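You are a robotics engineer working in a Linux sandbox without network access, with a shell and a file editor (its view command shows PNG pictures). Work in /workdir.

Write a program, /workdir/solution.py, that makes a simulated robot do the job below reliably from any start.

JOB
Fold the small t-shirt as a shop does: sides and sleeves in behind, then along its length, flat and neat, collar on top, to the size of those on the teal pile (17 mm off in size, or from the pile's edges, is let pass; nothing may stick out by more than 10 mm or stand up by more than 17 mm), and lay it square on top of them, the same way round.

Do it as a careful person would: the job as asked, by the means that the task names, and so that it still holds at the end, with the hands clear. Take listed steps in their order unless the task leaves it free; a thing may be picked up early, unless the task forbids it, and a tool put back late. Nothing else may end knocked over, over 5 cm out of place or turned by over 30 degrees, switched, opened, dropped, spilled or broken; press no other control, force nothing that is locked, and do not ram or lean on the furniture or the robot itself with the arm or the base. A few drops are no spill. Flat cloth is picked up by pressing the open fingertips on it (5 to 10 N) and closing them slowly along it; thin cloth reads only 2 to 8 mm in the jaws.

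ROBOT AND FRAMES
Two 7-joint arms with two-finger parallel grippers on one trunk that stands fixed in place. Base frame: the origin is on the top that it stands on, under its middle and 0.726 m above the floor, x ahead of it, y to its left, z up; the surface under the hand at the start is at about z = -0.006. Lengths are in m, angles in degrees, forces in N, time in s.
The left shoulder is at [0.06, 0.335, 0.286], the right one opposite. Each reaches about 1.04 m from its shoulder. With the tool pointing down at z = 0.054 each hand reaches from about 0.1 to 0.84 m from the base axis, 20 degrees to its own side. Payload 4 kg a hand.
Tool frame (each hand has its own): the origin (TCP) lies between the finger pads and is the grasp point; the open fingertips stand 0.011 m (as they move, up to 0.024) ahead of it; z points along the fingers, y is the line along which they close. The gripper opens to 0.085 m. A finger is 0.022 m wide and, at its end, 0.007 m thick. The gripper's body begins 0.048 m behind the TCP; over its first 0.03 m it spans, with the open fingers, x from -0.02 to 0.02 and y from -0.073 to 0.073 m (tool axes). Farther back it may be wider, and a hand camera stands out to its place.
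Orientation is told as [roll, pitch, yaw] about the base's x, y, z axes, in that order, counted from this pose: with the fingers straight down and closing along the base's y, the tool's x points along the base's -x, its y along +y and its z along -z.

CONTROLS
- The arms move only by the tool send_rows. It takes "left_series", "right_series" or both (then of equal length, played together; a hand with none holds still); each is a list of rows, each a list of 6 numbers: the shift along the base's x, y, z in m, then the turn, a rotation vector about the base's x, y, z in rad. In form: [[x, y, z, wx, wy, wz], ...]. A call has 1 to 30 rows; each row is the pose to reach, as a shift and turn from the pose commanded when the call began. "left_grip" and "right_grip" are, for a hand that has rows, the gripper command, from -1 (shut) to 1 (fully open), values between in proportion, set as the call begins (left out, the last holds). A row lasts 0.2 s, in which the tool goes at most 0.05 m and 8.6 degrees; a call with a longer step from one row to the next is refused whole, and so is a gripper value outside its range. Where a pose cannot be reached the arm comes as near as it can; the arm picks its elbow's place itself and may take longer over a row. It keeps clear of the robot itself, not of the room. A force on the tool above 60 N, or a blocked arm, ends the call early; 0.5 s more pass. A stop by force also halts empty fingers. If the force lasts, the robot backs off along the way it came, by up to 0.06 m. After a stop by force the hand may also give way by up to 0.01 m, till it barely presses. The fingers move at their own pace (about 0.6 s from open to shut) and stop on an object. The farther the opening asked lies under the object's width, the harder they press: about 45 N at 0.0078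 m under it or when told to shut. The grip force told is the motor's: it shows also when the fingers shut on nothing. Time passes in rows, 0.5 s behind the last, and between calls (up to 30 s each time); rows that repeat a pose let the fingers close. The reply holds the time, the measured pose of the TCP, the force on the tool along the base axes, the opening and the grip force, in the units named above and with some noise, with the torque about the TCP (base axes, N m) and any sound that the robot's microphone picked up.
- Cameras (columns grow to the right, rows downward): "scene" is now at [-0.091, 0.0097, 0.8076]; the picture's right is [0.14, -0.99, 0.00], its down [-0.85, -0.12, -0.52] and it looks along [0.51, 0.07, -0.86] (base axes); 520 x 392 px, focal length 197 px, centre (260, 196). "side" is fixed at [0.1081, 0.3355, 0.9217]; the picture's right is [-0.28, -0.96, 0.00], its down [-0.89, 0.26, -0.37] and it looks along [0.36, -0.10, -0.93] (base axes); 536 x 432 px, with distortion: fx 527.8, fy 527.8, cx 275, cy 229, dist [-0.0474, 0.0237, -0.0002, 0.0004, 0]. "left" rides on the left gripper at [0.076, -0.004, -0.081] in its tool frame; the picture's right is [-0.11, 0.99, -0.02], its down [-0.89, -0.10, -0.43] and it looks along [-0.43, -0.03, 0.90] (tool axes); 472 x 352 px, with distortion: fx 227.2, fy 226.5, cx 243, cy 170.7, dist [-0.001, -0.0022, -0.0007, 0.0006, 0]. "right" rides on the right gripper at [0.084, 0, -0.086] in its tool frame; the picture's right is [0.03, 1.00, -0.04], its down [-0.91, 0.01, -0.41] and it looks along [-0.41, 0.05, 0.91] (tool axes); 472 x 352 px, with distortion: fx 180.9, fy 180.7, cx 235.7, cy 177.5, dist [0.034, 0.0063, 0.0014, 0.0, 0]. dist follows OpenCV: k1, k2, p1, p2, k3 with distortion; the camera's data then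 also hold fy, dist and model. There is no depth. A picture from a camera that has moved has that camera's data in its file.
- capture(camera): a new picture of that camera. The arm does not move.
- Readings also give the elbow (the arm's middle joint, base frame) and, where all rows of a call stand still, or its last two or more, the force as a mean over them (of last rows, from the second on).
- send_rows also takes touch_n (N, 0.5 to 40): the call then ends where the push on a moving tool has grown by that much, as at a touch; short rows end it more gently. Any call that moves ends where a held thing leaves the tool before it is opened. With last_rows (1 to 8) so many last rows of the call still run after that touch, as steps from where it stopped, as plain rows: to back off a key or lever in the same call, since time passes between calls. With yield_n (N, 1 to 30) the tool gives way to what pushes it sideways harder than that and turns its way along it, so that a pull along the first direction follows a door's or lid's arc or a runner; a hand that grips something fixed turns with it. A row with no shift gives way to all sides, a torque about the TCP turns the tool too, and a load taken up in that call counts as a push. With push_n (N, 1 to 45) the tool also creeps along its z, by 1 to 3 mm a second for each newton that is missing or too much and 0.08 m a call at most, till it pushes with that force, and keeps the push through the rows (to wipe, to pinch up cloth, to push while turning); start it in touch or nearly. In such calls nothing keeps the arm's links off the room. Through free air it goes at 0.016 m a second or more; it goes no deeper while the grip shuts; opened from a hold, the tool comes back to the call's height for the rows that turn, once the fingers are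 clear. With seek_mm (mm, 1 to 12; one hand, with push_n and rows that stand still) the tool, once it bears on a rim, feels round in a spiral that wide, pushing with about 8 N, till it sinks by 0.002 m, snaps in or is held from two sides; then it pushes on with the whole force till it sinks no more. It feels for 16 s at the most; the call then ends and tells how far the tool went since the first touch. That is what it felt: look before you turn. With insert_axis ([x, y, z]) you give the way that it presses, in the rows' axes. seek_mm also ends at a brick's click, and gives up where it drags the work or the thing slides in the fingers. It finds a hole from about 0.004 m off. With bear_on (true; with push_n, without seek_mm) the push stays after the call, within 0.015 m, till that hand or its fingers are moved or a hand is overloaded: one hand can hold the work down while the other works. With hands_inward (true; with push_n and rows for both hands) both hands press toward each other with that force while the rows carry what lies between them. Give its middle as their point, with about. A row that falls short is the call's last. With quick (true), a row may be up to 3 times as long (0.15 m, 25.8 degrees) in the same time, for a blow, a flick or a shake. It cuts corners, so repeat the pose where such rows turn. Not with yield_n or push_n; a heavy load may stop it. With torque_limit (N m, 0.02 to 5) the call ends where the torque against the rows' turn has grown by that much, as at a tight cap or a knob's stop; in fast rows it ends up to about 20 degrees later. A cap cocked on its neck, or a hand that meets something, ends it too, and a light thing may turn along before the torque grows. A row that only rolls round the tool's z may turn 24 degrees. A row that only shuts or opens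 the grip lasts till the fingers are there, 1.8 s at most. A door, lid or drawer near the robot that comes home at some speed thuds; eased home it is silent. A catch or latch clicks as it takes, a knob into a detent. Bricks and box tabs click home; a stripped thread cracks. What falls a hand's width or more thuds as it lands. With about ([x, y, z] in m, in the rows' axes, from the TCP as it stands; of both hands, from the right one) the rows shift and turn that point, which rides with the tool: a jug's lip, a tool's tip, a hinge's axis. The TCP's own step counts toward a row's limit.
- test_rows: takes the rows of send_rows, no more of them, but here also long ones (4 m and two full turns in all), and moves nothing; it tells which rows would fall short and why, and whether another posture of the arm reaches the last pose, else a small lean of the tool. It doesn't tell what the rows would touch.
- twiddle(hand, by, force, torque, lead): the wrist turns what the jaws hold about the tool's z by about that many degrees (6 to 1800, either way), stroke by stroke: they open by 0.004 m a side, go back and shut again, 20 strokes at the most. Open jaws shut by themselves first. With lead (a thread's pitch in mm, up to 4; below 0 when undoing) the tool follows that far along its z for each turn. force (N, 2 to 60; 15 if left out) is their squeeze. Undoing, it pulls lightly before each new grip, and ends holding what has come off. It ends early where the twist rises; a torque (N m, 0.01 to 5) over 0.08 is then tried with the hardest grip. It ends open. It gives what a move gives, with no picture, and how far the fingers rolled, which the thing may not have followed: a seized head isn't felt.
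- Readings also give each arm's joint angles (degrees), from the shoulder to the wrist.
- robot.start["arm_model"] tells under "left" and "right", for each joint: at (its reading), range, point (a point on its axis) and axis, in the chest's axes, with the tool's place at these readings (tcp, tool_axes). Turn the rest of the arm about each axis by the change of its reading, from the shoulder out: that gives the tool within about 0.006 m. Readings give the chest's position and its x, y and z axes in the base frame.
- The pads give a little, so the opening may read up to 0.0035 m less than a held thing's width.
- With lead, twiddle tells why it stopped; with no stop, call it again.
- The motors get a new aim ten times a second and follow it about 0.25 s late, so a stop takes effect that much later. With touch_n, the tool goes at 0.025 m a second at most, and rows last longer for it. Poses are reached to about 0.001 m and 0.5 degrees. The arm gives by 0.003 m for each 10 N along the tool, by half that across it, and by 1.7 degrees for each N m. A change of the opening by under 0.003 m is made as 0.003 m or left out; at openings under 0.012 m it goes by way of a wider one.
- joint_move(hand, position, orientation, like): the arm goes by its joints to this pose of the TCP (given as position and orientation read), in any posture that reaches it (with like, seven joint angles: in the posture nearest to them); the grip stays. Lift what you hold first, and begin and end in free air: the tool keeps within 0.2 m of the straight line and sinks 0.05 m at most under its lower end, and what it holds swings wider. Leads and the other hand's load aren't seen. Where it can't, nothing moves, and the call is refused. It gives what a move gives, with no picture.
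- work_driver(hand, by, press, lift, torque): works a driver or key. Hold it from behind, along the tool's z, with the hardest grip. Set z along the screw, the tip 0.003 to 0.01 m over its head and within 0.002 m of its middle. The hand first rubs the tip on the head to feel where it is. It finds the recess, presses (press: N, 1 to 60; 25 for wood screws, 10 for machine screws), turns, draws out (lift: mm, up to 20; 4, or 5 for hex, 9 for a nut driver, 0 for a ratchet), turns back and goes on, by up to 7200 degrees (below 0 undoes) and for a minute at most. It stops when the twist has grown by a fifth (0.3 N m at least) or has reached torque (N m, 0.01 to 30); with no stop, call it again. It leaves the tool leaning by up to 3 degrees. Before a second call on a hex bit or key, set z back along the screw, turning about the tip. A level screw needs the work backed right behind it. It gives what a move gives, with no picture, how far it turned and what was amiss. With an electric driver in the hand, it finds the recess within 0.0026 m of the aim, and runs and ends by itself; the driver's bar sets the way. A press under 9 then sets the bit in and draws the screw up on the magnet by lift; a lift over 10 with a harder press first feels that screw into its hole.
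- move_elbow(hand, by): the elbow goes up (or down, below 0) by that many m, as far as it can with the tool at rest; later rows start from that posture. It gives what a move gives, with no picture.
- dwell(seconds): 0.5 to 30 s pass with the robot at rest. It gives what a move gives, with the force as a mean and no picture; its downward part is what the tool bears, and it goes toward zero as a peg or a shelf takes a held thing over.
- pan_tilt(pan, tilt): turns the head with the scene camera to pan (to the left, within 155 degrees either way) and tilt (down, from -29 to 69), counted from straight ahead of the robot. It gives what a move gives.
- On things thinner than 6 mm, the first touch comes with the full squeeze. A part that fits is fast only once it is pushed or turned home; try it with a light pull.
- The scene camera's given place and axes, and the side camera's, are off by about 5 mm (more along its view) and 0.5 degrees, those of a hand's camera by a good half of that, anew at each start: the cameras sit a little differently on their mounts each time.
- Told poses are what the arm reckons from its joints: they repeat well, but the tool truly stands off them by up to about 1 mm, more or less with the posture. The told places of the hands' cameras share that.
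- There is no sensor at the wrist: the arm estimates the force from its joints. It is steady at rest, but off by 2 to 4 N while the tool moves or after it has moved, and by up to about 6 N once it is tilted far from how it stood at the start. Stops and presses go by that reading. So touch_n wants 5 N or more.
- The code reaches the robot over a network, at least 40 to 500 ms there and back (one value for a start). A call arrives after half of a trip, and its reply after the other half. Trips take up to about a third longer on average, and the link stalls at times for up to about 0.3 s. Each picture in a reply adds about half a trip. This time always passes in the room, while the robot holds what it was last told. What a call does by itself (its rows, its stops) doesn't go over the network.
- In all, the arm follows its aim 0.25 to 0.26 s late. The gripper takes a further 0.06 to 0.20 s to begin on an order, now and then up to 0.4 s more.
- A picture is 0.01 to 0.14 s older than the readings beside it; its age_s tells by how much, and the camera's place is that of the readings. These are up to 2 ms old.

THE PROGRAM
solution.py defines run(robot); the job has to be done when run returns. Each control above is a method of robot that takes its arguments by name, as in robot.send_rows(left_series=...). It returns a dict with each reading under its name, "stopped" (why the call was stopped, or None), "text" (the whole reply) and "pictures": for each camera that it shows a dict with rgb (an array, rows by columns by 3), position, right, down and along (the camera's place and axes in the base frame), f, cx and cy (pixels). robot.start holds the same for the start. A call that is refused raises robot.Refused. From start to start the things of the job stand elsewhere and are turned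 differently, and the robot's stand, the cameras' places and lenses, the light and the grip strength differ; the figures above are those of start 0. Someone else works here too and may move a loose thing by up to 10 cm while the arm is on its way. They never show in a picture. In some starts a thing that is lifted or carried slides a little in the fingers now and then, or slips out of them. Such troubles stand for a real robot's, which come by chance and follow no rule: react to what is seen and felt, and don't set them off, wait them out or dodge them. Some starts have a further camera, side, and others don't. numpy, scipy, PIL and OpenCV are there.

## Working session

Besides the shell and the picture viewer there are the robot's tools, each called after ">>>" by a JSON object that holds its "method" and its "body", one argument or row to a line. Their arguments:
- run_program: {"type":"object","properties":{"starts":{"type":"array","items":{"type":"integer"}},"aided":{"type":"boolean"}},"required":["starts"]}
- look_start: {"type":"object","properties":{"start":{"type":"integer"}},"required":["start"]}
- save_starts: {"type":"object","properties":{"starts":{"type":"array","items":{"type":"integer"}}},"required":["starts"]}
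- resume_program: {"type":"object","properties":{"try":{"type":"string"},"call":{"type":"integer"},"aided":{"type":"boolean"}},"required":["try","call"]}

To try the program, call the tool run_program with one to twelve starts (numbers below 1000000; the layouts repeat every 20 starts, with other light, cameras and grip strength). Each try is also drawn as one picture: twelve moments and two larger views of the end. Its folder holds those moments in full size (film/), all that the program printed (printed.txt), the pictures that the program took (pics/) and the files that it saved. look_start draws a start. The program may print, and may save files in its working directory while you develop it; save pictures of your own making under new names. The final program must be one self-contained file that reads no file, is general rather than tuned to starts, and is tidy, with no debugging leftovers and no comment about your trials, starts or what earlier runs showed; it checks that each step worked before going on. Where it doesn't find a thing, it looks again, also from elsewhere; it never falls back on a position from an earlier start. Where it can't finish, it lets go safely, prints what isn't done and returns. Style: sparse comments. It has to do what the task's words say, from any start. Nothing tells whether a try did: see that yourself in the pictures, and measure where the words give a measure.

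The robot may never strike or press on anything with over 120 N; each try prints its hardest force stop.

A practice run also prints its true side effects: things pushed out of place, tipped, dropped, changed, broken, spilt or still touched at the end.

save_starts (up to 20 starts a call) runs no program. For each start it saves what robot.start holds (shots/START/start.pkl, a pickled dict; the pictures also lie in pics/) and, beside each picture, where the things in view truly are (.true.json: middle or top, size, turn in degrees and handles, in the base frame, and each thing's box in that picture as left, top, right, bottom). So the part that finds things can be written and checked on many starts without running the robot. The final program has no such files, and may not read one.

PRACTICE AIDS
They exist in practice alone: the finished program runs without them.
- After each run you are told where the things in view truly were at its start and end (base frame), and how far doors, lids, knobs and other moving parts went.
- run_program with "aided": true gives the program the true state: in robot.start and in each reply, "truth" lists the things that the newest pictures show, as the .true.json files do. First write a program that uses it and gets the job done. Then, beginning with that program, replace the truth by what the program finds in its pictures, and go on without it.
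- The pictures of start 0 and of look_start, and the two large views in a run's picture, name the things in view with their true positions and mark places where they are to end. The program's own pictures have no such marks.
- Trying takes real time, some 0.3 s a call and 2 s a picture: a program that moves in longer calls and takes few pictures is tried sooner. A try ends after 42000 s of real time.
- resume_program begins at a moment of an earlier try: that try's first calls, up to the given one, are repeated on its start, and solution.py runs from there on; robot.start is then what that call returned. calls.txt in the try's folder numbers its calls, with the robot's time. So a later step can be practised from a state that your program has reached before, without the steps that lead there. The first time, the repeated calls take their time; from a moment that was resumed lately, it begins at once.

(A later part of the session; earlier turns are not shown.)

```bash
cd /workdir && cat src/b_vision.py
```

```text
def square(n):
    return np.ones((n, n), np.uint8)


class View:
    """A picture with its camera's place, corrected by a shift and a turn, and with convex bodies that hide parts of it."""
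    FINE = 3

    def __init__(self, picture, correction=np.zeros(6), bodies=()):
        self.picture = picture
        self.rgb = cv2.GaussianBlur(np.asarray(picture['rgb'], np.float32), (0, 0), 0.8)
        self.focal = np.array([picture['f'], picture.get('fy') or picture['f']], float)
        self.centre = np.array([picture['cx'], picture['cy']], float)
        self.dist = np.array(picture.get('dist', np.zeros(5)), float)
        self.correct(correction)
        hidden = np.zeros(self.rgb.shape[:2], np.uint8)
        for corners in bodies:
            cv2.fillConvexPoly(hidden, cv2.convexHull(np.clip(self.pixels(corners), -9999, 9999).astype(np.int32)), 1)
        self.blocked = cv2.dilate(hidden, square(13 if correction.any() else 23)) > 0
        rim = np.r_[-6:6]
        self.blocked[rim] = self.blocked[:, rim] = True
        self.borders = self.cloth_borders()

    def correct(self, correction):
        axes = np.array([self.picture[k] for k in ('right', 'down', 'along')], float).T
        self.place = np.array(self.picture['position'], float) + axes @ correction[:3]
        self.axes = axes @ Rot.from_rotvec(correction[3:]).as_matrix()

    def pixels(self, points):
        d = (np.asarray(points) - self.place) @ self.axes
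        x, y = (d[..., k] / np.maximum(d[..., 2], 1e-3) for k in (0, 1))
        k1, k2, p1, p2, k3 = self.dist
        r2 = np.minimum(x * x + y * y, 4.0)
        gain = 1 + k1 * r2 + k2 * r2 ** 2 + k3 * r2 ** 3
        bent = [x * gain + 2 * p1 * x * y + p2 * (r2 + 2 * x * x), y * gain + p1 * (r2 + 2 * y * y) + 2 * p2 * x * y]
        return np.stack(bent, -1) * self.focal + self.centre

    def points(self, pixels, z):
        """Where the rays through these pixels meet the level z."""
        bent = (np.reshape(pixels, (-1, 1, 2)) - self.centre) / self.focal
        rays = np.c_[cv2.undistortPoints(bent, np.eye(3), self.dist)[:, 0], np.ones(len(bent))] @ self.axes.T
        return self.place + rays * ((z - self.place[2]) / np.minimum(rays[:, 2:], -0.05))

    def sample(self, image, pixels):
        column, row = np.clip(np.round(pixels), 0, np.array(image.shape[1::-1]) - 1).astype(int).T
        return image[row, column]

    def sees(self, points):
        return ~self.sample(self.blocked, self.pixels(points))

    def cloth_borders(self):
        """The borders of all teal patches, each set halfway between the colours on its two sides."""
        n = self.FINE
        r, g, b = cv2.split(cv2.resize(self.rgb, None, fx=n, fy=n))
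        teal = ((np.minimum(g, 1.2 * b) - r) / (g + r + 20) > 0.15).astype(np.uint8)
        teal = cv2.morphologyEx(teal, cv2.MORPH_OPEN, square(3 * n))
        tint = (g + b) / 2 - r
        halfway = (cv2.dilate(tint, square(7 * n)) + cv2.erode(tint, square(7 * n))) / 2
        mask = cv2.erode(teal, square(5 * n)) | (cv2.dilate(teal, square(5 * n)) & (tint > halfway))
        mask = cv2.morphologyEx(mask, cv2.MORPH_OPEN, square(n))
        found = cv2.findContours(mask, cv2.RETR_EXTERNAL, cv2.CHAIN_APPROX_NONE)[0]
        return [(c[:, 0] + 0.5) / n - 0.5 for c in found if cv2.contourArea(c) > 100 * n * n]

    def patches(self, z):
        return [Patch(self, border, z) for border in self.borders]

    def patch_at(self, point, within=0.12):
        """The sizeable patch that covers this point or comes nearest to it, if any."""
        found = [p for p in self.patches(point[2]) if p.area > 0.008 and p.depth(point) > -within]
        return max(found, key=lambda p: p.depth(point), default=None)


class Patch:
    """A teal patch of a view, laid on a level. Its edge leaves out what the fingers or the frame cut."""

    def __init__(self, view, border, z):
        self.view, self.border, self.z = view, border, z
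        self.free = ~view.sample(view.blocked, border)
        self.outline = view.points(border, z)
        self.edge = self.outline[self.free]
        self.polygon = self.outline[:, :2].astype(np.float32)
        m = cv2.moments(self.polygon)
        self.area = m['m00']
        self.middle = np.array([m['m10'] / max(self.area, 1e-9), m['m01'] / max(self.area, 1e-9), z])

    def depth(self, point):
        return cv2.pointPolygonTest(self.polygon, (float(point[0]), float(point[1])), True)

    def print_place(self):
        """The middle of the yellow print, if it shows."""
        r, g, b = cv2.split(self.view.rgb)
        inside = cv2.fillPoly(np.zeros(r.shape, np.uint8), [np.round(self.border).astype(np.int32)], 1)
        rows, columns = np.nonzero((inside > 0) & (np.minimum(r, g) > 1.5 * b + 20))
        if len(rows) < 0.01 * inside.sum():
            return None
        return self.view.points(np.c_[columns, rows], self.z).mean(0)


def calibrate(patches, z):
    """The correction of the hand camera that makes several views of one flat outline agree."""
    def misfit(x):
        correction = x * [0.003, 0.003, 0.005, 0.005, 0.005, 0.005]
        for p in patches:
            p.view.correct(correction)
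        outlines = [p.view.points(p.border, z) for p in patches]
        gaps = []
        for p, a in zip(patches, outlines):
            tree = cKDTree(a)
            normals = np.cross(np.roll(a, 9, 0) - np.roll(a, -9, 0), UP)
            normals /= np.linalg.norm(normals, axis=1, keepdims=True) + 1e-9
            for q, b in zip(patches, outlines):
                if q is not p:
                    if (p, q) not in pairs:
                        distance, near = tree.query(b)
                        keep = np.flatnonzero(q.free & p.free[near] & (distance < limit))[::8]
                        pairs[p, q] = near[keep], keep
                    near, keep = pairs[p, q]
                    gaps.append(((b[keep] - a[near]) * normals[near]).sum(1))
        return np.r_[np.concatenate(gaps) / 0.005, x]

    x = np.zeros(6)
    for limit in (0.025, 0.012, 0.005, 0.003):
        pairs = {}
        x = least_squares(misfit, x).x
    misfit(x)
    return x * [0.003, 0.003, 0.005, 0.005, 0.005, 0.005]


def straight(x, y):
    """Slope and offset of the line that most of the points follow."""
    if len(x) < 10 or np.ptp(x) < 0.02:
        raise Unseen('an edge is hidden')
    line = np.array([0.0, np.median(y)])
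    for scale in (0.02, 0.008, 0.003, 0.002):
        line = np.polyfit(x, y, 1, w=1 / (1 + ((y - np.polyval(line, x)) / scale) ** 2))
    return line


def squared_up(frame, edge, near, far):
    """The frame moved to the middle of the straight end, along the sides as they run from near to far."""
    for _ in range(3):
        u, v = frame.of(edge)
        band = (u > near) & (u < far)
        left, right = (straight(u[band & (s * v > 0)], v[band & (s * v > 0)]) for s in (1, -1))
        slope, offset = (left + right) / 2
        width = np.polyval(left - right, (near + far) / 2)
        end = (u < (near + far) / 2) & (abs(v - offset) < 0.38 * width)
        start = np.polyval(straight(v[end], u[end]), offset)
        frame = Frame(frame.at(start, offset + slope * start), frame.u + slope * frame.v)
    return frame, width


def flat_frame(patch):
    """The frame of a spread shirt: along its mirror axis, from the hem."""
    tree, points = cKDTree(patch.edge), patch.edge[::4]

    def axis(x):
        axes = turn(UP, x[1])
        return Frame(patch.middle + x[0] * axes[:, 1], axes[:, 0])

    def misfit(x, step=1, hidden=0.002):
        mirrored = axis(x).mirrored(points[::step])
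        gaps = np.minimum(tree.query(mirrored, distance_upper_bound=0.02)[0], 0.02)
        return np.where(patch.view.sees(mirrored), gaps, hidden).mean()

    x = min((np.array([offset, angle]) for offset in np.arange(-0.04, 0.041, 0.01) for angle in range(0, 180, 3)),
            key=lambda x: misfit(x, 5, 0.012))
    fit = minimize(misfit, x, method='Nelder-Mead', options={'initial_simplex': x + [[0, 0], [0.004, 0], [0, 1]], 'xatol': 0.01, 'fatol': 1e-6})
    if fit.fun > 0.006:
        raise Unseen('the shirt does not show spread out')
    frame = axis(fit.x)
    u, v = frame.of(patch.edge)
    if u[abs(v).argmax()] < 0:
        frame, u = Frame(frame.origin, -frame.u), -u
    hem = (u < 0.7 * u.min()) & (abs(v) < 0.25 * np.ptp(v))
    return Frame(frame.at(straight(v[hem], u[hem])[1], 0), frame.u)


def folded_frame(patch, toward=None):
    """Frame (from the middle of the fold), width and length of a folded shirt.

    The collar lies roughly in the direction given, or else at the ragged end farther from the print.
    """
    def like_collar(direction):
        if toward is not None:
            return toward @ direction
        u, v = Frame(patch.middle, direction).of(patch.edge)
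        end = (u > 0) & (abs(v) < 0.4 * np.ptp(v))
        raggedness = np.abs(u[end] - np.polyval(straight(v[end], u[end]), v[end])).mean()
        return raggedness + 0.1 * (patch.middle - patch.print_place()) @ direction

    angle = cv2.minAreaRect(patch.polygon)[2]
    frame = Frame(patch.middle, max((turn(UP, angle + 90 * k)[:, 0] for k in range(4)), key=like_collar))
    u = frame.of(patch.edge)[0]
    frame, width = squared_up(Frame(frame.at(u.min(), 0), frame.u), patch.edge, 0.12 * np.ptp(u), 0.8 * np.ptp(u))
    return frame, width, frame.of(patch.edge)[0].max()


def top_height(first, second, middle):
    """The level at which two views of a patterned top agree."""
    grid = np.arange(-0.06, 0.06, 0.002)
    pixels = first.pixels(np.array([middle + [x, y, 0] for x in grid for y in grid]))
    pixels = pixels[~first.sample(first.blocked, pixels)]
    colours = first.sample(first.rgb, pixels).sum(1)

    def likeness(z):
        there = second.pixels(first.points(pixels, z))
        seen = ~second.sample(second.blocked, there)
        return np.corrcoef(colours[seen], second.sample(second.rgb, there[seen]).sum(1))[0, 1] if seen.sum() > 300 else -1

    score, z = max((likeness(z), z) for z in np.arange(-0.005, 0.12, 0.001))
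    if score < 0.5:
        raise Unseen('the top of the pile is hidden')
    return z


def follow(view, frame, u, v, z):
    """Fits known outline points to a new view: the moved frame, and how far off they then lie."""
    edges = [p.edge for p in view.patches(frame.origin[2] + z)]
    if not edges:
        raise Unseen('no cloth is in view')
    tree = cKDTree(np.vstack(edges))
    step = max(1, len(u) // 150)

    def moved(x):
        return Frame(frame.at(x[0], x[1]), turn(UP, 250 * x[2]) @ frame.u)

    def gaps(x):
        points = moved(x).at(u[::step, None], v[::step, None], z)
        return np.where(view.sees(points), np.minimum(tree.query(points)[0], 0.03), np.nan)

    def misfit(x):
        return np.nan_to_num(gaps(x), nan=0.012).mean()

    shifts = np.arange(-0.12, 0.121, 0.02)
    x = min(([a, b, c] for a in shifts for b in shifts for c in shifts[2:-2:2]), key=misfit)
    seen = np.isfinite(gaps(x))
    if seen.mean() < 0.3:
        raise Unseen('too little of the outline shows')
    fit = least_squares(lambda y: np.nan_to_num(gaps(y)[seen], nan=0.002), x, loss='soft_l1', f_scale=0.002)
    return moved(fit.x), np.median(fit.fun)
```

```bash
cd /workdir && cat dev/ev.py && cat src/z_dev.py && python3 dev/ev.py 022
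```

```text
import pickle,glob,sys,re
exec(open('/workdir/src/a_geom.py').read()+open('/workdir/src/b_vision.py').read())
from scipy.ndimage import median_filter
np.set_printoptions(precision=0,suppress=True,linewidth=220)
RES=.0014
def grid(f,ur,z,vr=.12,res=RES):
    u,v=np.meshgrid(np.arange(ur[1],ur[0],-res),np.arange(vr,-vr,-res),indexing='ij'); return f.at(u[...,None],v[...,None],z),u,v
def warp(view,P,im=None):
    uv=view.pixels(P).astype(np.float32); return cv2.remap(view.picture['rgb'] if im is None else im,uv[...,0],uv[...,1],cv2.INTER_LINEAR)
def sweep(views,f,ur):
    gs=[]
    for v in views:
        g=np.log(v.picture['rgb'].astype(np.float32).sum(2)+30); g=cv2.GaussianBlur(g,(0,0),.7)-cv2.GaussianBlur(g,(0,0),3); gs.append(np.tanh(g/.04))
    zs=np.arange(-.01,.065,.001); C=[]
    for z in zs:
        P=grid(f,ur,z)[0]; w=[warp(v,P,g) for v,g in zip(views,gs)]; C.append(cv2.GaussianBlur(np.var(w,0)/1,(0,0),3.5)/(cv2.GaussianBlur(np.mean(np.square(w),0),(0,0),3.5)+1e-3))
    return median_filter(zs[np.argmin(C,0)],7),np.min(C,0)
mm=lambda x:np.round(np.array(x)*1e3).astype(int).tolist()
cols=[]
for d in sorted(sum([glob.glob(f'/workdir/runs/{r}_start*') for r in sys.argv[1].split(',')],[]),key=lambda x:int(x.split('start')[1])):
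    J=pickle.load(open(d+'/job.pk','rb')); log=open(d+'/log.txt').read(); S=[pickle.load(open(f,'rb')) for f in sorted(glob.glob(d+'/c[0-9]*.pkl'))]
    print('==',d.split('start')[1],log.split('\n')[0][4:],'T',re.findall(r't=(\d+)',log)[-1],'pinches',sum('pinch/unmoved' in s[3] for s in S))
    for l in log.split('\n'):
        if l.startswith('NOTE') and not re.search(r"\['stops so far[^']*'\]",l): print('   ',l.replace('approached as far as the arm can','')[:230])
    if 'shirt' not in J: continue
    F=lambda t:Frame(t[1],t[2]); sh=F(J['shirt']); V=lambda s:View(s[0],J['correction']); col=[]
    def last(tag):
        c=[s for s in S if tag in s[3]]; return c[-1] if c else None
    tz=[]
    for tag,ur,z in (('fold_sides/survey',(-.03,.48),.008),('fold_length/find_bundle',(.19,.48),.014)):
        s=last(tag) if 'survey' not in tag else ([None]*2+[x for x in S if tag in x[3]])[-2]; P=grid(sh,ur,z)[0]; col.append(warp(V(s),P) if s else np.zeros(P.shape,np.uint8))
        if s and s[2]: tz+=[t['top_z']-J['mat'] for t in s[2] if t['name']=='small t-shirt']
    ur=(-.045,.26); pile=F(J['pile']); P,u,v=grid(pile,ur,.014)
    if 'Traceback' not in log:
        vs=[V(s) for s in S[-3:]]; im=warp(vs[0],P); H,c=sweep(vs,pile,ur)
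        pp=V(last('find_pile')).patch_at(pile.at(.1,0,-.005)); a,b=pile.of(pp.edge[::10]) if pp and 'HOOK' not in log.split('\n')[0] else (np.array([0,.22]),np.array([-.09,.09]))
        hm=cv2.applyColorMap(np.clip(H/.05*255,0,255).astype(np.uint8),cv2.COLORMAP_TURBO)[...,::-1].copy()
        fp=vs[0].patch_at(pile.at(.1,0,.012)); fa,fb=pile.of(fp.outline)
        m=cv2.fillPoly(np.zeros(H.shape,np.uint8),[np.c_[(.12-fb)/RES,(ur[1]-fa)/RES].astype(np.int32)],1); hm[m==0]=0; inner=(cv2.erode(m,square(11))>0)&(c<.4)
        for x in(im,hm): x[np.clip(((ur[1]-a)/RES).round().astype(int),0,len(im)-1),np.clip(((.12-b)/RES).round().astype(int),0,im.shape[1]-1)]=(255,0,0) if x is im else 255
        col+=[im,hm]; duck=fp.print_place()
        print('   pile',mm([J['width'],J['length'],pile.origin[2]-J['mat']]),'bundle',mm(J['bundle'][1:]),'tops',mm(tz),'over f/c/l/r',mm([a.min()-fa.min(),fa.max()-a.max(),fb.max()-b.max(),b.min()-fb.min()]),'duck',None if duck is None else mm(pile.of(duck)),'H50/98',mm(np.percentile(H[inner],[50,98])))
        for t in (S[-1][2] or []):
            if t['name']=='small t-shirt':
                C=np.array(pile.of(np.array(t['corners']))).T; C=C[np.argsort((C[:,0]>.1)*2+(C[:,1]<0))]
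                print('   true c',mm(pile.of(np.array(t['centre']))),'corners',mm(C),'neck',mm(pile.of(np.array(t['neck']))),'hem',mm(np.array(pile.of(np.array(t['own_corners'][:2]))).T),'top/mean',mm([t['top_z']-pile.origin[2],t['centre'][2]-pile.origin[2]]),'pile c',[mm(pile.of(np.array(q['centre']))) for q in S[-1][2] if q['name']=='folded t-shirt'][:1])
    else: col+=[np.zeros(P.shape,np.uint8)]*2; print('   ',log.strip().split('\n')[-1])
    col=np.vstack(col); cv2.putText(col,d.split('start')[1],(3,18),0,.6,(255,255,0),2); cols.append(col)
cv2.imwrite('/workdir/a.png',np.hstack(cols)[:,:,::-1])


# ---- dev harness ----
import os, re, pickle, traceback, sys
def say(*a):
    with open('log.txt', 'a') as f: print(*a, file=f)
class Spy:
    def __init__(s, r): s.r = r; s.start = r.start; s.Refused = r.Refused; s.n = 0; s.job = None
    def __getattr__(s, name):
        def f(**k):
            r = getattr(s.r, name)(**k); s.n += 1; s.last = r
            tag = '/'.join(x.name for x in traceback.extract_stack()[:-1] if x.filename == Job.work.__code__.co_filename and x.name not in ('run', 'work', '<lambda>', 'send', 'snap', 'plain_run', 'f'))
            if name == 'capture':
                pickle.dump((r['pictures'][k['camera']], s.job.correction, r.get('truth'), tag), open(f'c{s.n:03d}.pkl', 'wb'))
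                t = [o for o in r.get('truth') or [] if o['name'] == 'small t-shirt']
                say(f"[{s.n}] SNAP {k['camera']} {tag}", *([t[0]['centre'], t[0]['top_z']] if t else []))
                return r
            odd = [l for l in r['text'].split('\n') if not l.startswith(('left_', 'right_', 'chest', 'head', 'clock', 'left joints', 'right joints', 'pictures'))]
            if odd and 'touch_n' not in k: say('NOTE', s.n, tag, odd)
            for h in SIDE:
                if h + '_series' in k or k.get('hand') == h:
                    say(f"[{s.n}] t={r['clock']:.1f} {tag} {h[0]} p={r[h+'_position']} o={r[h+'_orientation']} F={r[h+'_contact_force']} w={r[h+'_grip_width']} g={r[h+'_grasp_force']} q={np.round(r[h+'_joint angles']).astype(int).tolist()} {(r['stopped'] or '')[:30]}")
            if 'carry_over/carry' in tag and r['left_position'][2] > 0.2 and r.get('truth'): s.capture(camera='scene')
            return r
        return f
def run(robot):
    s = int(re.search(r'start(\d+)', os.getcwd()).group(1)); var = VARIANTS.get(s, {}); globals().update(var); say('VAR', var)
    spy = Spy(robot)
    if 'FROM' in var: spy.start = pickle.load(open('/workdir/runs/%s/start.pk' % var['FROM'], 'rb'))
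    job = spy.job = Job(spy); pickle.dump(spy.start, open('start.pk', 'wb'))
    if 'FROM' in var:
        def rich(v): return Frame(*v[1:]) if isinstance(v, tuple) and isinstance(v[0], str) else tuple(map(rich, v)) if isinstance(v, tuple) else v
        vars(job).update({k: rich(v) for k, v in pickle.load(open('/workdir/runs/%s/job.pk' % var['FROM'], 'rb')).items()})
        job.arms.now = robot.dwell(seconds=0.5); job.left_to_do = ['x']; job.work = lambda: exec(var['DO'], globals(), {'job': job})
    if 'HOOK' in var: globals()[var['HOOK']](job, spy)
    try:
        try: job.work()
        except GiveUp as e:
            if len(job.left_to_do) > 1: raise
            print('INSPECT', e)
        x = job.arms.pose('right')[1][:, 0]; x = unit(x * [1, 1, 0])
        for d in ([0.06, 0, 0], [0, 0.06, 0]): job.look_down(job.pile.at(job.length / 2, 0) + d, 0.27, x)
    except Exception as e:
        say(traceback.format_exc()); print('FAILED', job.left_to_do[:1], repr(e)[:100])
    def plain(v): return ('F', v.origin, v.u) if isinstance(v, Frame) else tuple(map(plain, v)) if isinstance(v, tuple) else v
    pickle.dump({k: plain(v) for k, v in vars(job).items() if k in ('correction', 'mat', 'pile', 'width', 'length', 'shirt', 'collar', 'bundle')}, open('job.pk', 'wb'))
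== 20 {} T 260 pinches 5
   pile [178, 217, 28] bundle [170, 217] tops [33, 33] over f/c/l/r [4, 7, -7, 18] duck [90, 0] H50/98 [25, 33]
   true c [104, -3] corners [[3, 79], [4, -72], [208, 84], [196, -103]] neck [215, -7] hem [[199, 25], [205, -37]] top/mean [32, 14] pile c [[108, -2]]
== 29 {} T 224 pinches 5
   pile [179, 218, 28] bundle [182, 220] tops [28, 33] over f/c/l/r [3, 8, 0, 9] duck [82, 2] H50/98 [27, 32]
   true c [97, 0] corners [[8, 90], [3, -87], [203, 85], [194, -91]] neck [208, -4] hem [[210, 27], [205, -41]] top/mean [33, 15] pile c [[106, 1]]
== 30 {} T 220 pinches 5
   pile [180, 219, 29] bundle [176, 220] tops [26, 38] over f/c/l/r [-1, 21, 10, 7] duck [96, -1] H50/98 [28, 42]
   true c [106, 4] corners [[7, 77], [9, -76], [214, 92], [208, -94]] neck [223, -3] hem [[205, 65], [191, -40]] top/mean [37, 15] pile c [[107, 1]]
== 31 {} T 248 pinches 5
   pile [180, 219, 27] bundle [181, 228] tops [25, 36] over f/c/l/r [5, 16, 16, 6] duck [98, 6] H50/98 [25, 30]
   true c [105, 3] corners [[10, 87], [6, -79], [218, 93], [211, -95]] neck [224, 4] hem [[193, 64], [200, -40]] top/mean [30, 14] pile c [[108, 0]]
== 34 {} T 211 pinches 5
   pile [179, 219, 26] bundle [175, 216] tops [25, 35] over f/c/l/r [7, 6, 4, 0] duck [82, 9] H50/98 [28, 35]
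   true c [97, 4] corners [[7, 88], [-2, -78], [205, 87], [201, -83]] neck [210, 7] hem [[205, 30], [198, -14]] top/mean [35, 15] pile c [[108, 1]]
== 43 {} T 249 pinches 5
   pile [179, 219, 29] bundle [175, 204] tops [25, 31] over f/c/l/r [10, -1, 14, -4] duck [76, 26] H50/98 [25, 31]
   true c [92, 9] corners [[-4, 87], [1, -81], [206, 86], [186, -81]] neck [201, 30] hem [[192, 53], [198, -28]] top/mean [31, 11] pile c [[105, 1]]
== 45 {} T 218 pinches 5
   pile [179, 217, 25] bundle [175, 212] tops [39, 38] over f/c/l/r [9, 9, 12, 7] duck [88, 7] H50/98 [24, 31]
   true c [100, 5] corners [[-2, 82], [9, -77], [197, 103], [200, -96]] neck [213, 13] hem [[197, 65], [204, -28]] top/mean [32, 15] pile c [[107, 1]]
== 46 {} T 259 pinches 5
   pile [178, 217, 29] bundle [180, 227] tops [26, 41] over f/c/l/r [2, 13, 7, 2] duck [89, 10] H50/98 [27, 33]
   true c [101, 5] corners [[3, 83], [4, -81], [208, 96], [209, -81]] neck [216, 10] hem [[205, 52], [201, -26]] top/mean [32, 14] pile c [[107, 1]]
== 65 {} T 258 pinches 5
   pile [180, 219, 27] bundle [181, 225] tops [34, 39] over f/c/l/r [15, 2, 16, -4] duck [82, 18] H50/98 [26, 31]
   true c [91, 8] corners [[-10, 82], [2, -79], [198, 103], [201, -77]] neck [207, 23] hem [[189, 69], [190, -18]] top/mean [32, 13] pile c [[108, 0]]
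```

View /workdir/a.png

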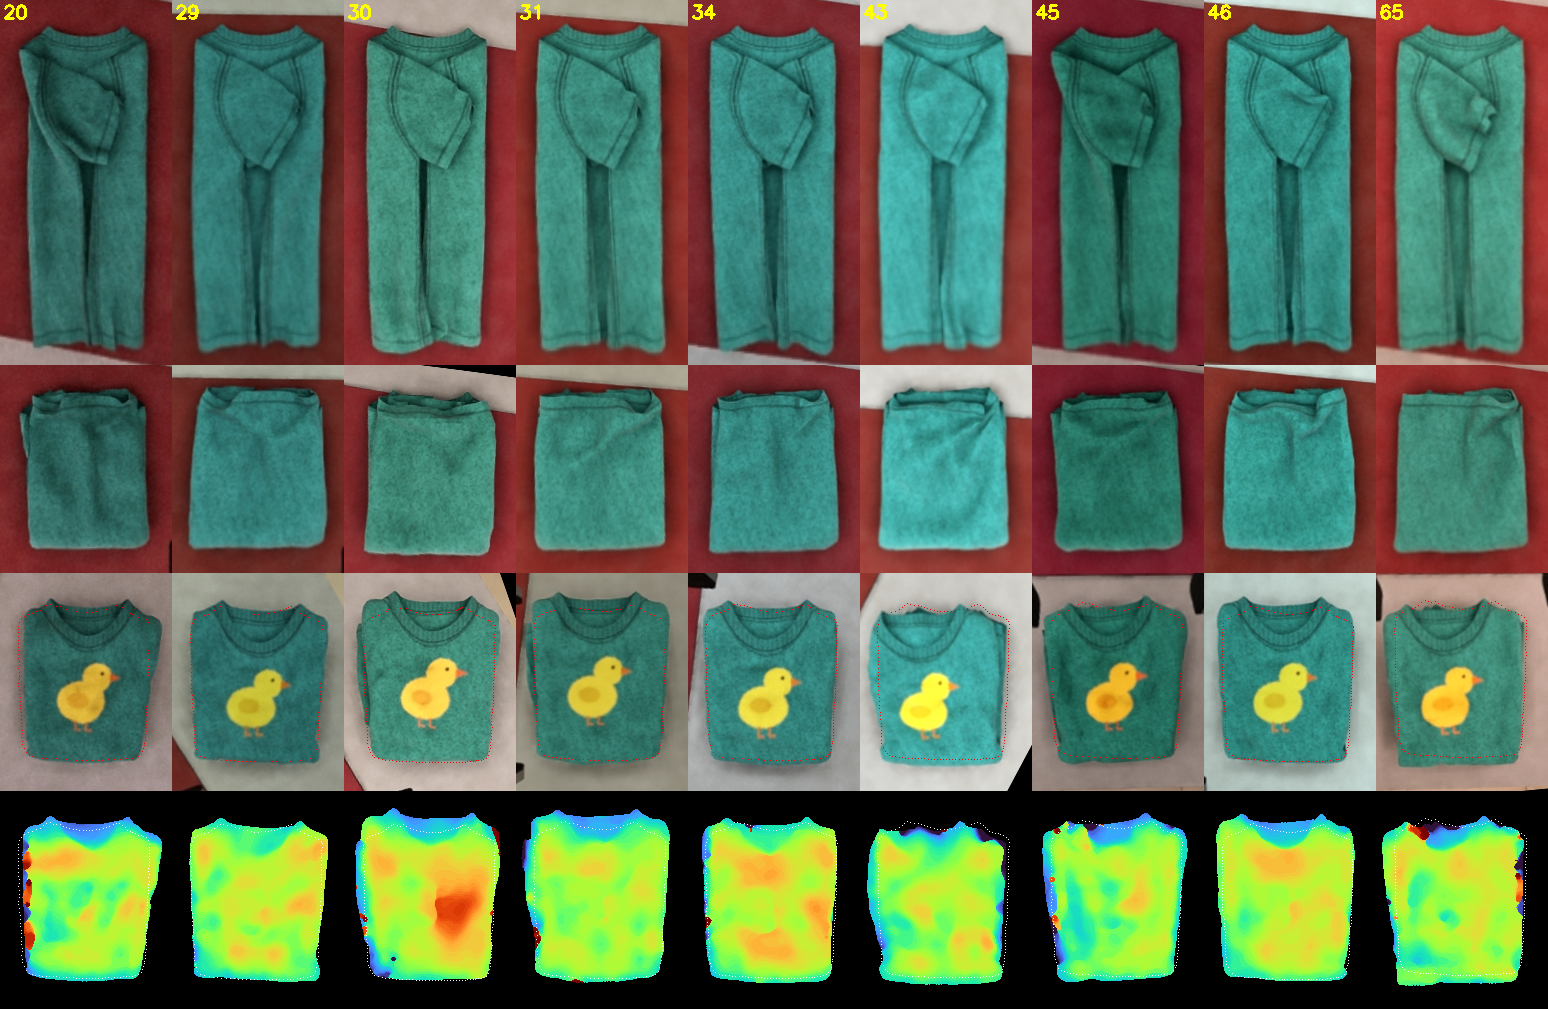

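```bash
cd /workdir && cat dev/ly.py; ls runs | sed 's/_start.*//' | uniq -c; python3 dev/ly.py 022 2>&1 | head -60
```

```text
src=open('/workdir/dev/ev.py').read(); exec(src[:src.index('cols=[]')])
for d in sorted(sum([glob.glob(f'/workdir/runs/{r}*') for r in sys.argv[1].split(',')],[])):
    J=pickle.load(open(d+'/job.pk','rb')); 
    if 'bundle' not in J: continue
    pile=Frame(*J['pile'][1:]); b=Frame(*J['bundle'][0][1:]); R={}
    for l in open(d+'/log.txt'):
        m=re.match(r'\[(\d+)\] t=\S+ (\S+) (\w) p=(\[.*?\]) o=(\[.*?\]) F=(\[.*?\]) w=(\S+) g=(\S+)',l)
        if m and 'carry_over' in m.group(2) and float(m.group(7))<.0135 and float(m.group(8))>2:
            A=Rot.from_euler('xyz',eval(m.group(5)),degrees=True).as_matrix()@TOOL_DOWN; R.setdefault(m.group(3),[]).append((np.array(eval(m.group(4)))+TIP*A[:,2],A,float(m.group(7))))
    if not R: continue
    def show(f,r): z=r[1][:,2]; return '%s l%d t%d w%.1f'%(mm(f.of(r[0])),np.degrees(np.arcsin(z@f.v)),np.degrees(np.arctan2(z@f.u,-z[2])),r[2]*1e3)
    S=[pickle.load(open(f,'rb')) for f in sorted(glob.glob(d+'/c[0-9]*.pkl'))]; t=[t for t in S[-1][2] or [] if t['name']=='small t-shirt']
    C=np.array(pile.of(np.array(t[0]['corners']))).T if t else np.zeros((4,2)); C=C[np.argsort((C[:,0]>.1)*2+(C[:,1]<0))]
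    print(d[14:17]+d[23:],round(bearing(pile.u)),'L',show(b,R['l'][0]),'>',show(pile,R['l'][-1]),'R',show(b,R['r'][0]),'>',show(pile,R['r'][-1]),mm(C[:,1]))
      1 002
      1 003
      4 004
      8 005
     10 006
     10 007
     12 008
     12 009
      2 010
      8 011
      8 012
      8 013
      6 014
      6 015
      7 016
      1 017
      1 018
      7 019
      8 020
      8 021
      9 022
02220 14 L [29, -60] l18 t10 w8.4 > [29, 59] l-23 t7 w7.9 R [29, 59] l-11 t10 w6.0 > [26, -60] l13 t16 w5.5 [79, -72, 84, -103]
02229 -25 L [29, -67] l16 t9 w7.3 > [24, 66] l-17 t29 w6.4 R [29, 65] l-11 t9 w7.3 > [26, -66] l15 t13 w6.4 [90, -87, 85, -91]
02230 -26 L [29, -63] l16 t10 w7.6 > [25, 63] l-16 t29 w5.6 R [29, 63] l-12 t9 w7.3 > [25, -63] l12 t27 w6.4 [77, -76, 92, -94]
02231 -1 L [29, -66] l16 t10 w7.9 > [25, 66] l-17 t28 w7.6 R [29, 65] l-12 t9 w7.6 > [28, -64] l16 t11 w7.2 [87, -79, 93, -95]
02234 11 L [30, -63] l16 t10 w7.2 > [25, 63] l-16 t29 w7.2 R [29, 63] l-12 t10 w7.2 > [24, -63] l12 t29 w6.4 [88, -78, 87, -83]
02243 30 L [29, -63] l23 t10 w8.4 > [28, 63] l-27 t5 w7.2 R [28, 62] l-12 t9 w8.4 > [27, -62] l11 t17 w7.2 [87, -81, 86, -81]
02245 86 L [28, -63] l16 t10 w6.7 > [34, 62] l-10 t-29 w6.4 R [29, 61] l-11 t9 w5.9 > [30, -62] l12 t0 w5.6 [82, -77, 103, -96]
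02246 -3 L [27, -65] l22 t10 w8.3 > [30, 65] l-25 t-5 w7.7 R [29, 65] l-11 t10 w8.8 > [27, -64] l12 t12 w8.3 [83, -81, 96, -81]
02265 85 L [29, -65] l16 t10 w7.2 > [35, 64] l-10 t-30 w6.5 R [29, 65] l-12 t10 w6.8 > [29, -65] l12 t0 w6.5 [82, -79, 103, -77]
```

```bash
cd /workdir && grep -n "carry_over" runs/022_start43/log.txt | cut -c1-260; cat dev/sk.py
```

```text
107:[74] t=149.2 stack/carry_over/travel/trace r p=[0.4966, -0.0577, 0.2258] o=[10.0, -11.7, 63.5] F=[-0.6, 0.2, 0.9] w=0.0847 g=0.1 q=[29, 30, 10, 84, -22, 66, -127] 
108:[75] t=151.8 stack/carry_over/pinch/spread_elbows/settle r p=[0.4965, -0.0574, 0.2255] o=[10.2, -11.8, 63.5] F=[-1.1, 0.2, -2.0] w=0.0847 g=0.0 q=[4, 33, -30, 83, 1, 63, -146] 
109:[76] t=157.6 stack/carry_over/pinch/travel/trace l p=[0.5789, 0.0562, 0.0774] o=[10.0, 24.3, 63.9] F=[0.4, 1.7, 1.4] w=0.0464 g=0.1 q=[-2, 71, -56, 54, 27, 81, 82] 
110:[76] t=157.6 stack/carry_over/pinch/travel/trace r p=[0.5169, -0.0688, 0.0764] o=[9.8, -11.8, 63.7] F=[-0.5, 0.1, 0.7] w=0.046 g=0.0 q=[5, 46, -26, 91, 5, 43, -143] 
111:[77] SNAP right stack/carry_over/pinch/unmoved [0.475, 0.029, 0.008] 0.036
112:[78] t=159.6 stack/carry_over/pinch/trace l p=[0.5791, 0.0569, 0.0247] o=[10.0, 24.2, 64.0] F=[0.3, 2.4, 2.1] w=0.0464 g=0.4 q=[-2, 75, -54, 55, 29, 76, 83] 
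113:[78] t=159.6 stack/carry_over/pinch/trace r p=[0.5166, -0.0687, 0.0252] o=[10.1, -11.9, 63.5] F=[-1.4, 1.2, 1.5] w=0.046 g=0.2 q=[5, 51, -26, 92, 7, 37, -143] 
114:[79] t=161.1 stack/carry_over/pinch l p=[0.5728, 0.0602, 0.0252] o=[9.6, 23.7, 63.6] F=[1.5, 2.9, 2.2] w=0.0323 g=0.4 q=[-3, 74, -54, 58, 29, 74, 83] 
115:[79] t=161.1 stack/carry_over/pinch r p=[0.5106, -0.0658, 0.0252] o=[10.1, -11.9, 63.5] F=[-0.5, 1.3, 0.9] w=0.0323 g=0.8 q=[6, 51, -26, 93, 7, 36, -143] 
116:[80] t=162.4 stack/carry_over/pinch l p=[0.5668, 0.0634, 0.0266] o=[9.7, 23.6, 63.6] F=[-0.4, 1.9, 4.1] w=0.0179 g=2.2 q=[-3, 73, -54, 60, 29, 74, 82] 
117:[80] t=162.4 stack/carry_over/pinch r p=[0.5049, -0.0628, 0.026] o=[10.1, -12.0, 63.5] F=[1.9, 0.5, 2.6] w=0.0179 g=2.7 q=[6, 51, -26, 94, 7, 36, -143] 
118:[81] t=163.8 stack/carry_over/pinch l p=[0.5612, 0.0654, 0.0271] o=[9.5, 23.8, 63.5] F=[0.3, -1.3, 5.1] w=0.0084 g=23.8 q=[-4, 73, -54, 62, 29, 72, 82] 
119:[81] t=163.8 stack/carry_over/pinch r p=[0.4999, -0.06, 0.0271] o=[9.7, -12.4, 63.5] F=[0.7, 0.0, 4.4] w=0.0084 g=20.0 q=[7, 50, -25, 96, 7, 34, -144] 
120:[82] t=167.7 stack/carry_over/carry/trace l p=[0.4597, 0.1164, 0.2969] o=[-16.1, 23.3, 57.0] F=[-0.6, 2.0, -1.8] w=0.0076 g=21.7 q=[-39, 37, -81, 96, 17, 58, 79] 
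121:[82] t=167.7 stack/carry_over/carry/trace r p=[0.397, -0.0094, 0.3001] o=[-14.8, -11.1, 66.7] F=[-1.4, -0.1, -0.5] w=0.0076 g=18.0 q=[41, 13, -13, 97, 17, 58, -175] 
122:[83] SNAP scene stack/carry_over/carry/trace [0.434, 0.051, 0.204] 0.305
123:[84] t=175.3 stack/carry_over/carry/trace l p=[0.5425, -0.3406, 0.2857] o=[-34.8, 26.7, 103.0] F=[-2.5, 0.5, 0.8] w=0.0072 g=21.1 q=[60, 57, -18, 35, 50, 63, -10] 
124:[84] t=175.3 stack/carry_over/carry/trace r p=[0.6117, -0.4636, 0.2893] o=[-30.8, -10.5, 126.6] F=[-2.5, 0.5, 0.2] w=0.0072 g=17.1 q=[-33, 32, -4, 74, -32, 72, -17] 
125:[85] SNAP scene stack/carry_over/carry/trace [0.59, -0.397, 0.195] 0.294
126:[86] t=182.1 stack/carry_over/carry/trace l p=[0.3694, -0.4419, 0.0644] o=[-5.8, 27.3, 118.0] F=[-1.2, 2.6, 1.3] w=0.0072 g=21.0 q=[65, 72, -25, 36, 43, 52, -28] 
127:[86] t=182.1 stack/carry_over/carry/trace r p=[0.4354, -0.5672, 0.0659] o=[-17.9, -11.4, 123.8] F=[-0.2, 2.8, 1.3] w=0.0072 g=17.5 q=[-45, 41, 1, 101, -27, 50, 8] 
128:[87] t=183.1 stack/carry_over/let_go/grip l p=[0.3694, -0.4418, 0.0641] o=[-5.8, 27.3, 118.0] F=[-2.3, 2.2, 0.2] w=0.0323 g=0.0 q=[65, 72, -25, 36, 43, 52, -28] 
129:[87] t=183.1 stack/carry_over/let_go/grip r p=[0.4354, -0.5672, 0.0659] o=[-17.9, -11.4, 123.8] F=[-0.8, 2.3, 1.0] w=0.0323 g=0.2 q=[-45, 41, 2, 101, -27, 50, 8] 
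130:[88] t=185.6 stack/carry_over/let_go/stroke/trace l p=[0.3519, -0.452, 0.1444] o=[-3.0, 29.2, 117.4] F=[-1.3, 1.6, -1.3] w=0.0323 g=0.0 q=[65, 66, -28, 35, 40, 56, -25] 
131:[88] t=185.6 stack/carry_over/let_go/stroke/trace r p=[0.4162, -0.579, 0.1457] o=[-17.9, -11.4, 123.9] F=[-0.5, 0.9, -1.3] w=0.0323 g=0.1 q=[-46, 33, 4, 98, -24, 61, 6] 
src=open('/workdir/dev/ev.py').read(); exec(src[:src.index('cols=[]')])
def tips(log,n):
    P={}
    for l in log:
        m=re.match(r'\[(\d+)\] t=\S+ \S+ (\w) p=(\[.*?\]) o=(\[.*?\])',l)
        if m and int(m.group(1))<n: P[m.group(2)]=np.array(eval(m.group(3)))+TIP*(Rot.from_euler('xyz',eval(m.group(4)),degrees=True).as_matrix()@TOOL_DOWN)[:,2]
    return P['l'],P['r']
if __name__=='__main__':
  for d in sorted(sum([glob.glob(f'/workdir/runs/{r}_start*') for r in sys.argv[1].split(',')],[])):
    log=open(d+'/log.txt').read().split('\n')
    for f in sorted(glob.glob(d+'/c[0-9]*.pkl')):
        s=pickle.load(open(f,'rb')); n=int(f[-7:-4])
        if s[0]['rgb'].shape[1]==520 and 'stack' in s[3] and s[2]:
            l,r=tips(log,n); F=Frame((l+r)/2,np.cross(l-r,UP)); t=[t for t in s[2] if t['name']=='small t-shirt'][0]
            g=lambda p:mm(np.r_[F.of(np.array(p)),p[2]-F.origin[2]])
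            print(d[14:],n,'c',g(t['centre']),'neck',g(t['neck']),'hem',[g(p) for p in t['own_corners'][:2]],'top',mm(t['top_z']-F.origin[2]))
```

```bash
cd /workdir && python3 dev/sk.py 019,020,021,022 | cut -c1-200; python3 dev/ev.py 019,020,021 | grep -E "==|true c" | sed 's/corners.*neck/neck/; s/top.mean.*//' | paste - - | cut -c1-200
```

```text
019_start21 73 c [-3, 1, -76] neck [12, -1, -186] hem [[-18, 27, -197], [-2, -26, -191]] top 23
019_start21 75 c [2, 1, -76] neck [19, -1, -184] hem [[-9, 27, -198], [3, -29, -193]] top 23
019_start25 74 c [0, -1, -78] neck [16, -6, -188] hem [[-9, 40, -205], [-2, -28, -187]] top 24
019_start25 76 c [-2, 1, -79] neck [12, -4, -189] hem [[-10, 61, -204], [-2, -30, -189]] top 23
019_start27 73 c [-4, -2, -71] neck [9, -10, -182] hem [[-15, 24, -193], [-1, -33, -178]] top 28
019_start27 75 c [1, -2, -71] neck [20, -9, -180] hem [[-5, 19, -194], [9, -37, -179]] top 26
019_start28 72 c [-1, -1, -85] neck [25, -6, -197] hem [[-4, 46, -200], [-6, -31, -191]] top 23
019_start28 74 c [5, 0, -85] neck [33, -6, -194] hem [[7, 51, -206], [-1, -34, -192]] top 21
019_start32 73 c [2, -1, -77] neck [20, -3, -191] hem [[1, 36, -197], [7, -30, -186]] top 25
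019_start32 75 c [4, -2, -78] neck [23, -3, -188] hem [[5, 30, -200], [9, -34, -186]] top 23
019_start39 74 c [0, -1, -83] neck [16, -4, -195] hem [[-4, 41, -199], [-7, -38, -195]] top 23
019_start39 76 c [0, -1, -84] neck [19, -6, -196] hem [[-6, 51, -203], [-8, -37, -195]] top 22
019_start84 75 c [-3, 0, -76] neck [3, 8, -187] hem [[-16, 15, -185], [-10, -27, -192]] top 25
019_start84 77 c [1, -1, -77] neck [17, 7, -186] hem [[-8, 16, -188], [-3, -30, -194]] top 23
020_start22 73 c [-1, 1, -77] neck [14, -4, -191] hem [[-16, 36, -194], [-15, -31, -187]] top 25
020_start22 75 c [3, 1, -77] neck [27, -2, -189] hem [[-5, 39, -197], [-10, -31, -189]] top 22
020_start33 75 c [-2, 0, -76] neck [12, -3, -187] hem [[-8, 18, -190], [-11, -37, -192]] top 24
020_start33 77 c [3, -1, -76] neck [19, -4, -185] hem [[2, 19, -192], [-3, -39, -193]] top 23
020_start36 75 c [-2, 2, -79] neck [8, 11, -186] hem [[-13, 22, -199], [-8, -30, -194]] top 22
020_start36 77 c [9, 1, -77] neck [32, 15, -178] hem [[16, 19, -202], [6, -40, -193]] top 24
020_start38 78 c [0, -1, -75] neck [10, 10, -186] hem [[-6, 14, -185], [-1, -21, -187]] top 26
020_start38 80 c [2, -1, -75] neck [11, 8, -185] hem [[-3, 15, -186], [-4, -25, -188]] top 25
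020_start41 72 c [-3, -1, -77] neck [15, -11, -191] hem [[-2, 54, -195], [-13, -20, -179]] top 26
020_start41 74 c [1, -1, -78] neck [23, -12, -189] hem [[6, 53, -199], [-8, -22, -180]] top 24
020_start45 73 c [1, 0, -78] neck [16, 4, -188] hem [[1, 31, -198], [-1, -40, -185]] top 26
020_start45 75 c [-3, 3, -82] neck [7, 6, -192] hem [[-11, 47, -200], [-10, -43, -188]] top 22
020_start48 73 c [2, 1, -77] neck [16, 9, -189] hem [[-3, 11, -183], [0, -13, -186]] top 25
020_start48 75 c [6, 0, -76] neck [22, 10, -186] hem [[3, 6, -184], [5, -18, -187]] top 21
021_start42 81 c [0, 1, -78] neck [18, 5, -190] hem [[-9, 12, -188], [-1, -19, -192]] top 24
021_start42 83 c [4, 0, -78] neck [25, 2, -189] hem [[0, 9, -192], [1, -27, -194]] top 20
021_start45 84 c [2, 2, -78] neck [14, 32, -188] hem [[-6, 9, -185], [-1, -18, -178]] top 25
021_start45 86 c [-3, 4, -82] neck [2, 35, -192] hem [[-11, 25, -189], [-12, -23, -180]] top 23
021_start47 87 c [-4, 1, -75] neck [3, 1, -186] hem [[-20, 10, -187], [-9, -10, -187]] top 26
021_start47 89 c [-1, 0, -76] neck [15, -1, -185] hem [[-9, 10, -188], [-2, -11, -189]] top 24
021_start55 84 c [-3, 1, -77] neck [11, -6, -189] hem [[-22, 5, -187], [-11, -20, -190]] top 24
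021_start55 86 c [0, 1, -76] neck [23, -7, -187] hem [[-16, 8, -187], [-7, -20, -192]] top 24
021_start59 83 c [-1, 0, -79] neck [18, 7, -190] hem [[-9, -3, -193], [2, -8, -187]] top 22
021_start59 85 c [0, -1, -79] neck [16, 5, -190] hem [[-12, -2, -194], [-1, -9, -189]] top 22
021_start61 85 c [-1, 1, -77] neck [22, -2, -186] hem [[-17, 21, -190], [-8, -13, -194]] top 24
021_start61 87 c [3, 1, -77] neck [34, -1, -184] hem [[-4, 23, -193], [2, -13, -194]] top 22
022_start20 83 c [1, 0, -82] neck [17, 2, -195] hem [[-6, 21, -189], [-1, -23, -194]] top 25
022_start20 85 c [3, -1, -83] neck [19, 2, -194] hem [[-5, 26, -189], [-4, -30, -196]] top 23
022_start29 84 c [1, 1, -76] neck [13, -2, -186] hem [[1, 20, -189], [-2, -32, -192]] top 23
022_start29 86 c [5, 0, -76] neck [22, -2, -183] hem [[4, 23, -192], [1, -35, -193]] top 23
022_start30 89 c [1, -3, -86] neck [23, -10, -201] hem [[-2, 39, -197], [-6, -39, -193]] top 23
022_start30 91 c [7, -1, -86] neck [37, -6, -195] hem [[12, 52, -201], [1, -43, -193]] top 22
022_start31 82 c [-1, 2, -83] neck [19, 5, -199] hem [[-7, 54, -193], [-10, -35, -190]] top 22
022_start31 84 c [1, 1, -84] neck [21, 5, -197] hem [[-7, 55, -197], [-7, -39, -190]] top 22
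022_start34 81 c [-1, 3, -74] neck [14, 4, -187] hem [[-7, 25, -188], [-7, -8, -179]] top 26
022_start34 83 c [1, 3, -75] neck [14, 6, -187] hem [[-3, 28, -190], [-2, -12, -182]] top 23
022_start43 83 c [0, 3, -73] neck [7, 14, -183] hem [[-7, 34, -193], [-2, -29, -181]] top 28
022_start43 85 c [3, 2, -74] neck [21, 11, -182] hem [[2, 30, -194], [-2, -36, -184]] top 25
022_start45 82 c [-3, 0, -78] neck [7, 7, -191] hem [[-9, 42, -186], [-15, -21, -190]] top 27
022_start45 84 c [-4, 2, -81] neck [8, 6, -194] hem [[-15, 54, -186], [-10, -26, -195]] top 24
022_start46 84 c [-3, 1, -78] neck [6, 0, -193] hem [[-11, 33, -196], [-7, -30, -184]] top 26
022_start46 86 c [2, 1, -80] neck [22, 3, -192] hem [[2, 30, -198], [-1, -35, -187]] top 22
022_start65 81 c [0, 3, -76] neck [16, 8, -189] hem [[-5, 47, -195], [-5, -25, -183]] top 24
022_start65 83 c [-5, 3, -78] neck [6, 9, -192] hem [[-17, 60, -194], [-14, -25, -185]] top 24
== 20 {} T 117 pinches 2	== 21 {} T 186 pinches 5
== 22 {} T 212 pinches 5	   true c [102, 1] neck [218, -4] hem [[207, 47], [205, -33]] 
== 25 {} T 296 pinches 5	   true c [97, 6] neck [210, 2] hem [[210, 76], [202, -34]] 
== 27 {} T 240 pinches 5	   true c [93, -1] neck [208, -10] hem [[202, 29], [199, -32]] 
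== 28 {} T 254 pinches 5	   true c [107, 0] neck [220, -12] hem [[218, 63], [203, -40]] 
== 30 {} T 15 pinches 0	== 32 {} T 201 pinches 5
   true c [99, -1] neck [212, -2] hem [[215, 39], [202, -41]] 	== 33 {} T 213 pinches 5
   true c [98, 0] neck [208, -6] hem [[205, 18], [206, -49]] 	== 36 {} T 209 pinches 5
   true c [101, 2] neck [207, 16] hem [[220, 28], [210, -39]] 	== 38 {} T 194 pinches 5
   true c [96, 1] neck [206, 14] hem [[195, 21], [200, -18]] 	== 39 {} T 235 pinches 5
   true c [103, 1] neck [212, -10] hem [[197, 65], [192, -46]] 	== 41 {} T 238 pinches 5
   true c [99, 3] neck [214, 3] hem [[211, 75], [193, -18]] 	== 42 {} T 216 pinches 5
   true c [102, 0] neck [214, 6] hem [[207, 14], [212, -32]] 	== 45 {} T 231 pinches 5
   true c [98, 9] neck [208, 21] hem [[205, 59], [199, -31]] 	== 45 {} T 271 pinches 5
   true c [98, 13] neck [208, 48] hem [[196, 43], [185, -16]] 	== 47 {} T 268 pinches 5
   true c [96, 4] neck [204, 6] hem [[190, 17], [184, -11]] 	== 48 {} T 197 pinches 5
   true c [100, 0] neck [211, 7] hem [[200, 12], [186, -26]] 	== 55 {} T 248 pinches 5
   true c [98, 0] neck [211, -10] hem [[193, 14], [200, -25]] 	== 59 {} T 70 pinches 1
== 59 {} T 220 pinches 5	   true c [99, -1] neck [213, 6] hem [[200, -1], [203, -15]] 
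== 61 {} T 246 pinches 5	   true c [98, 2] neck [210, -3] hem [[203, 27], [211, -16]] 
== 84 {} T 243 pinches 5	   true c [95, 2] neck [206, 14] hem [[193, 28], [181, -24]] 
```

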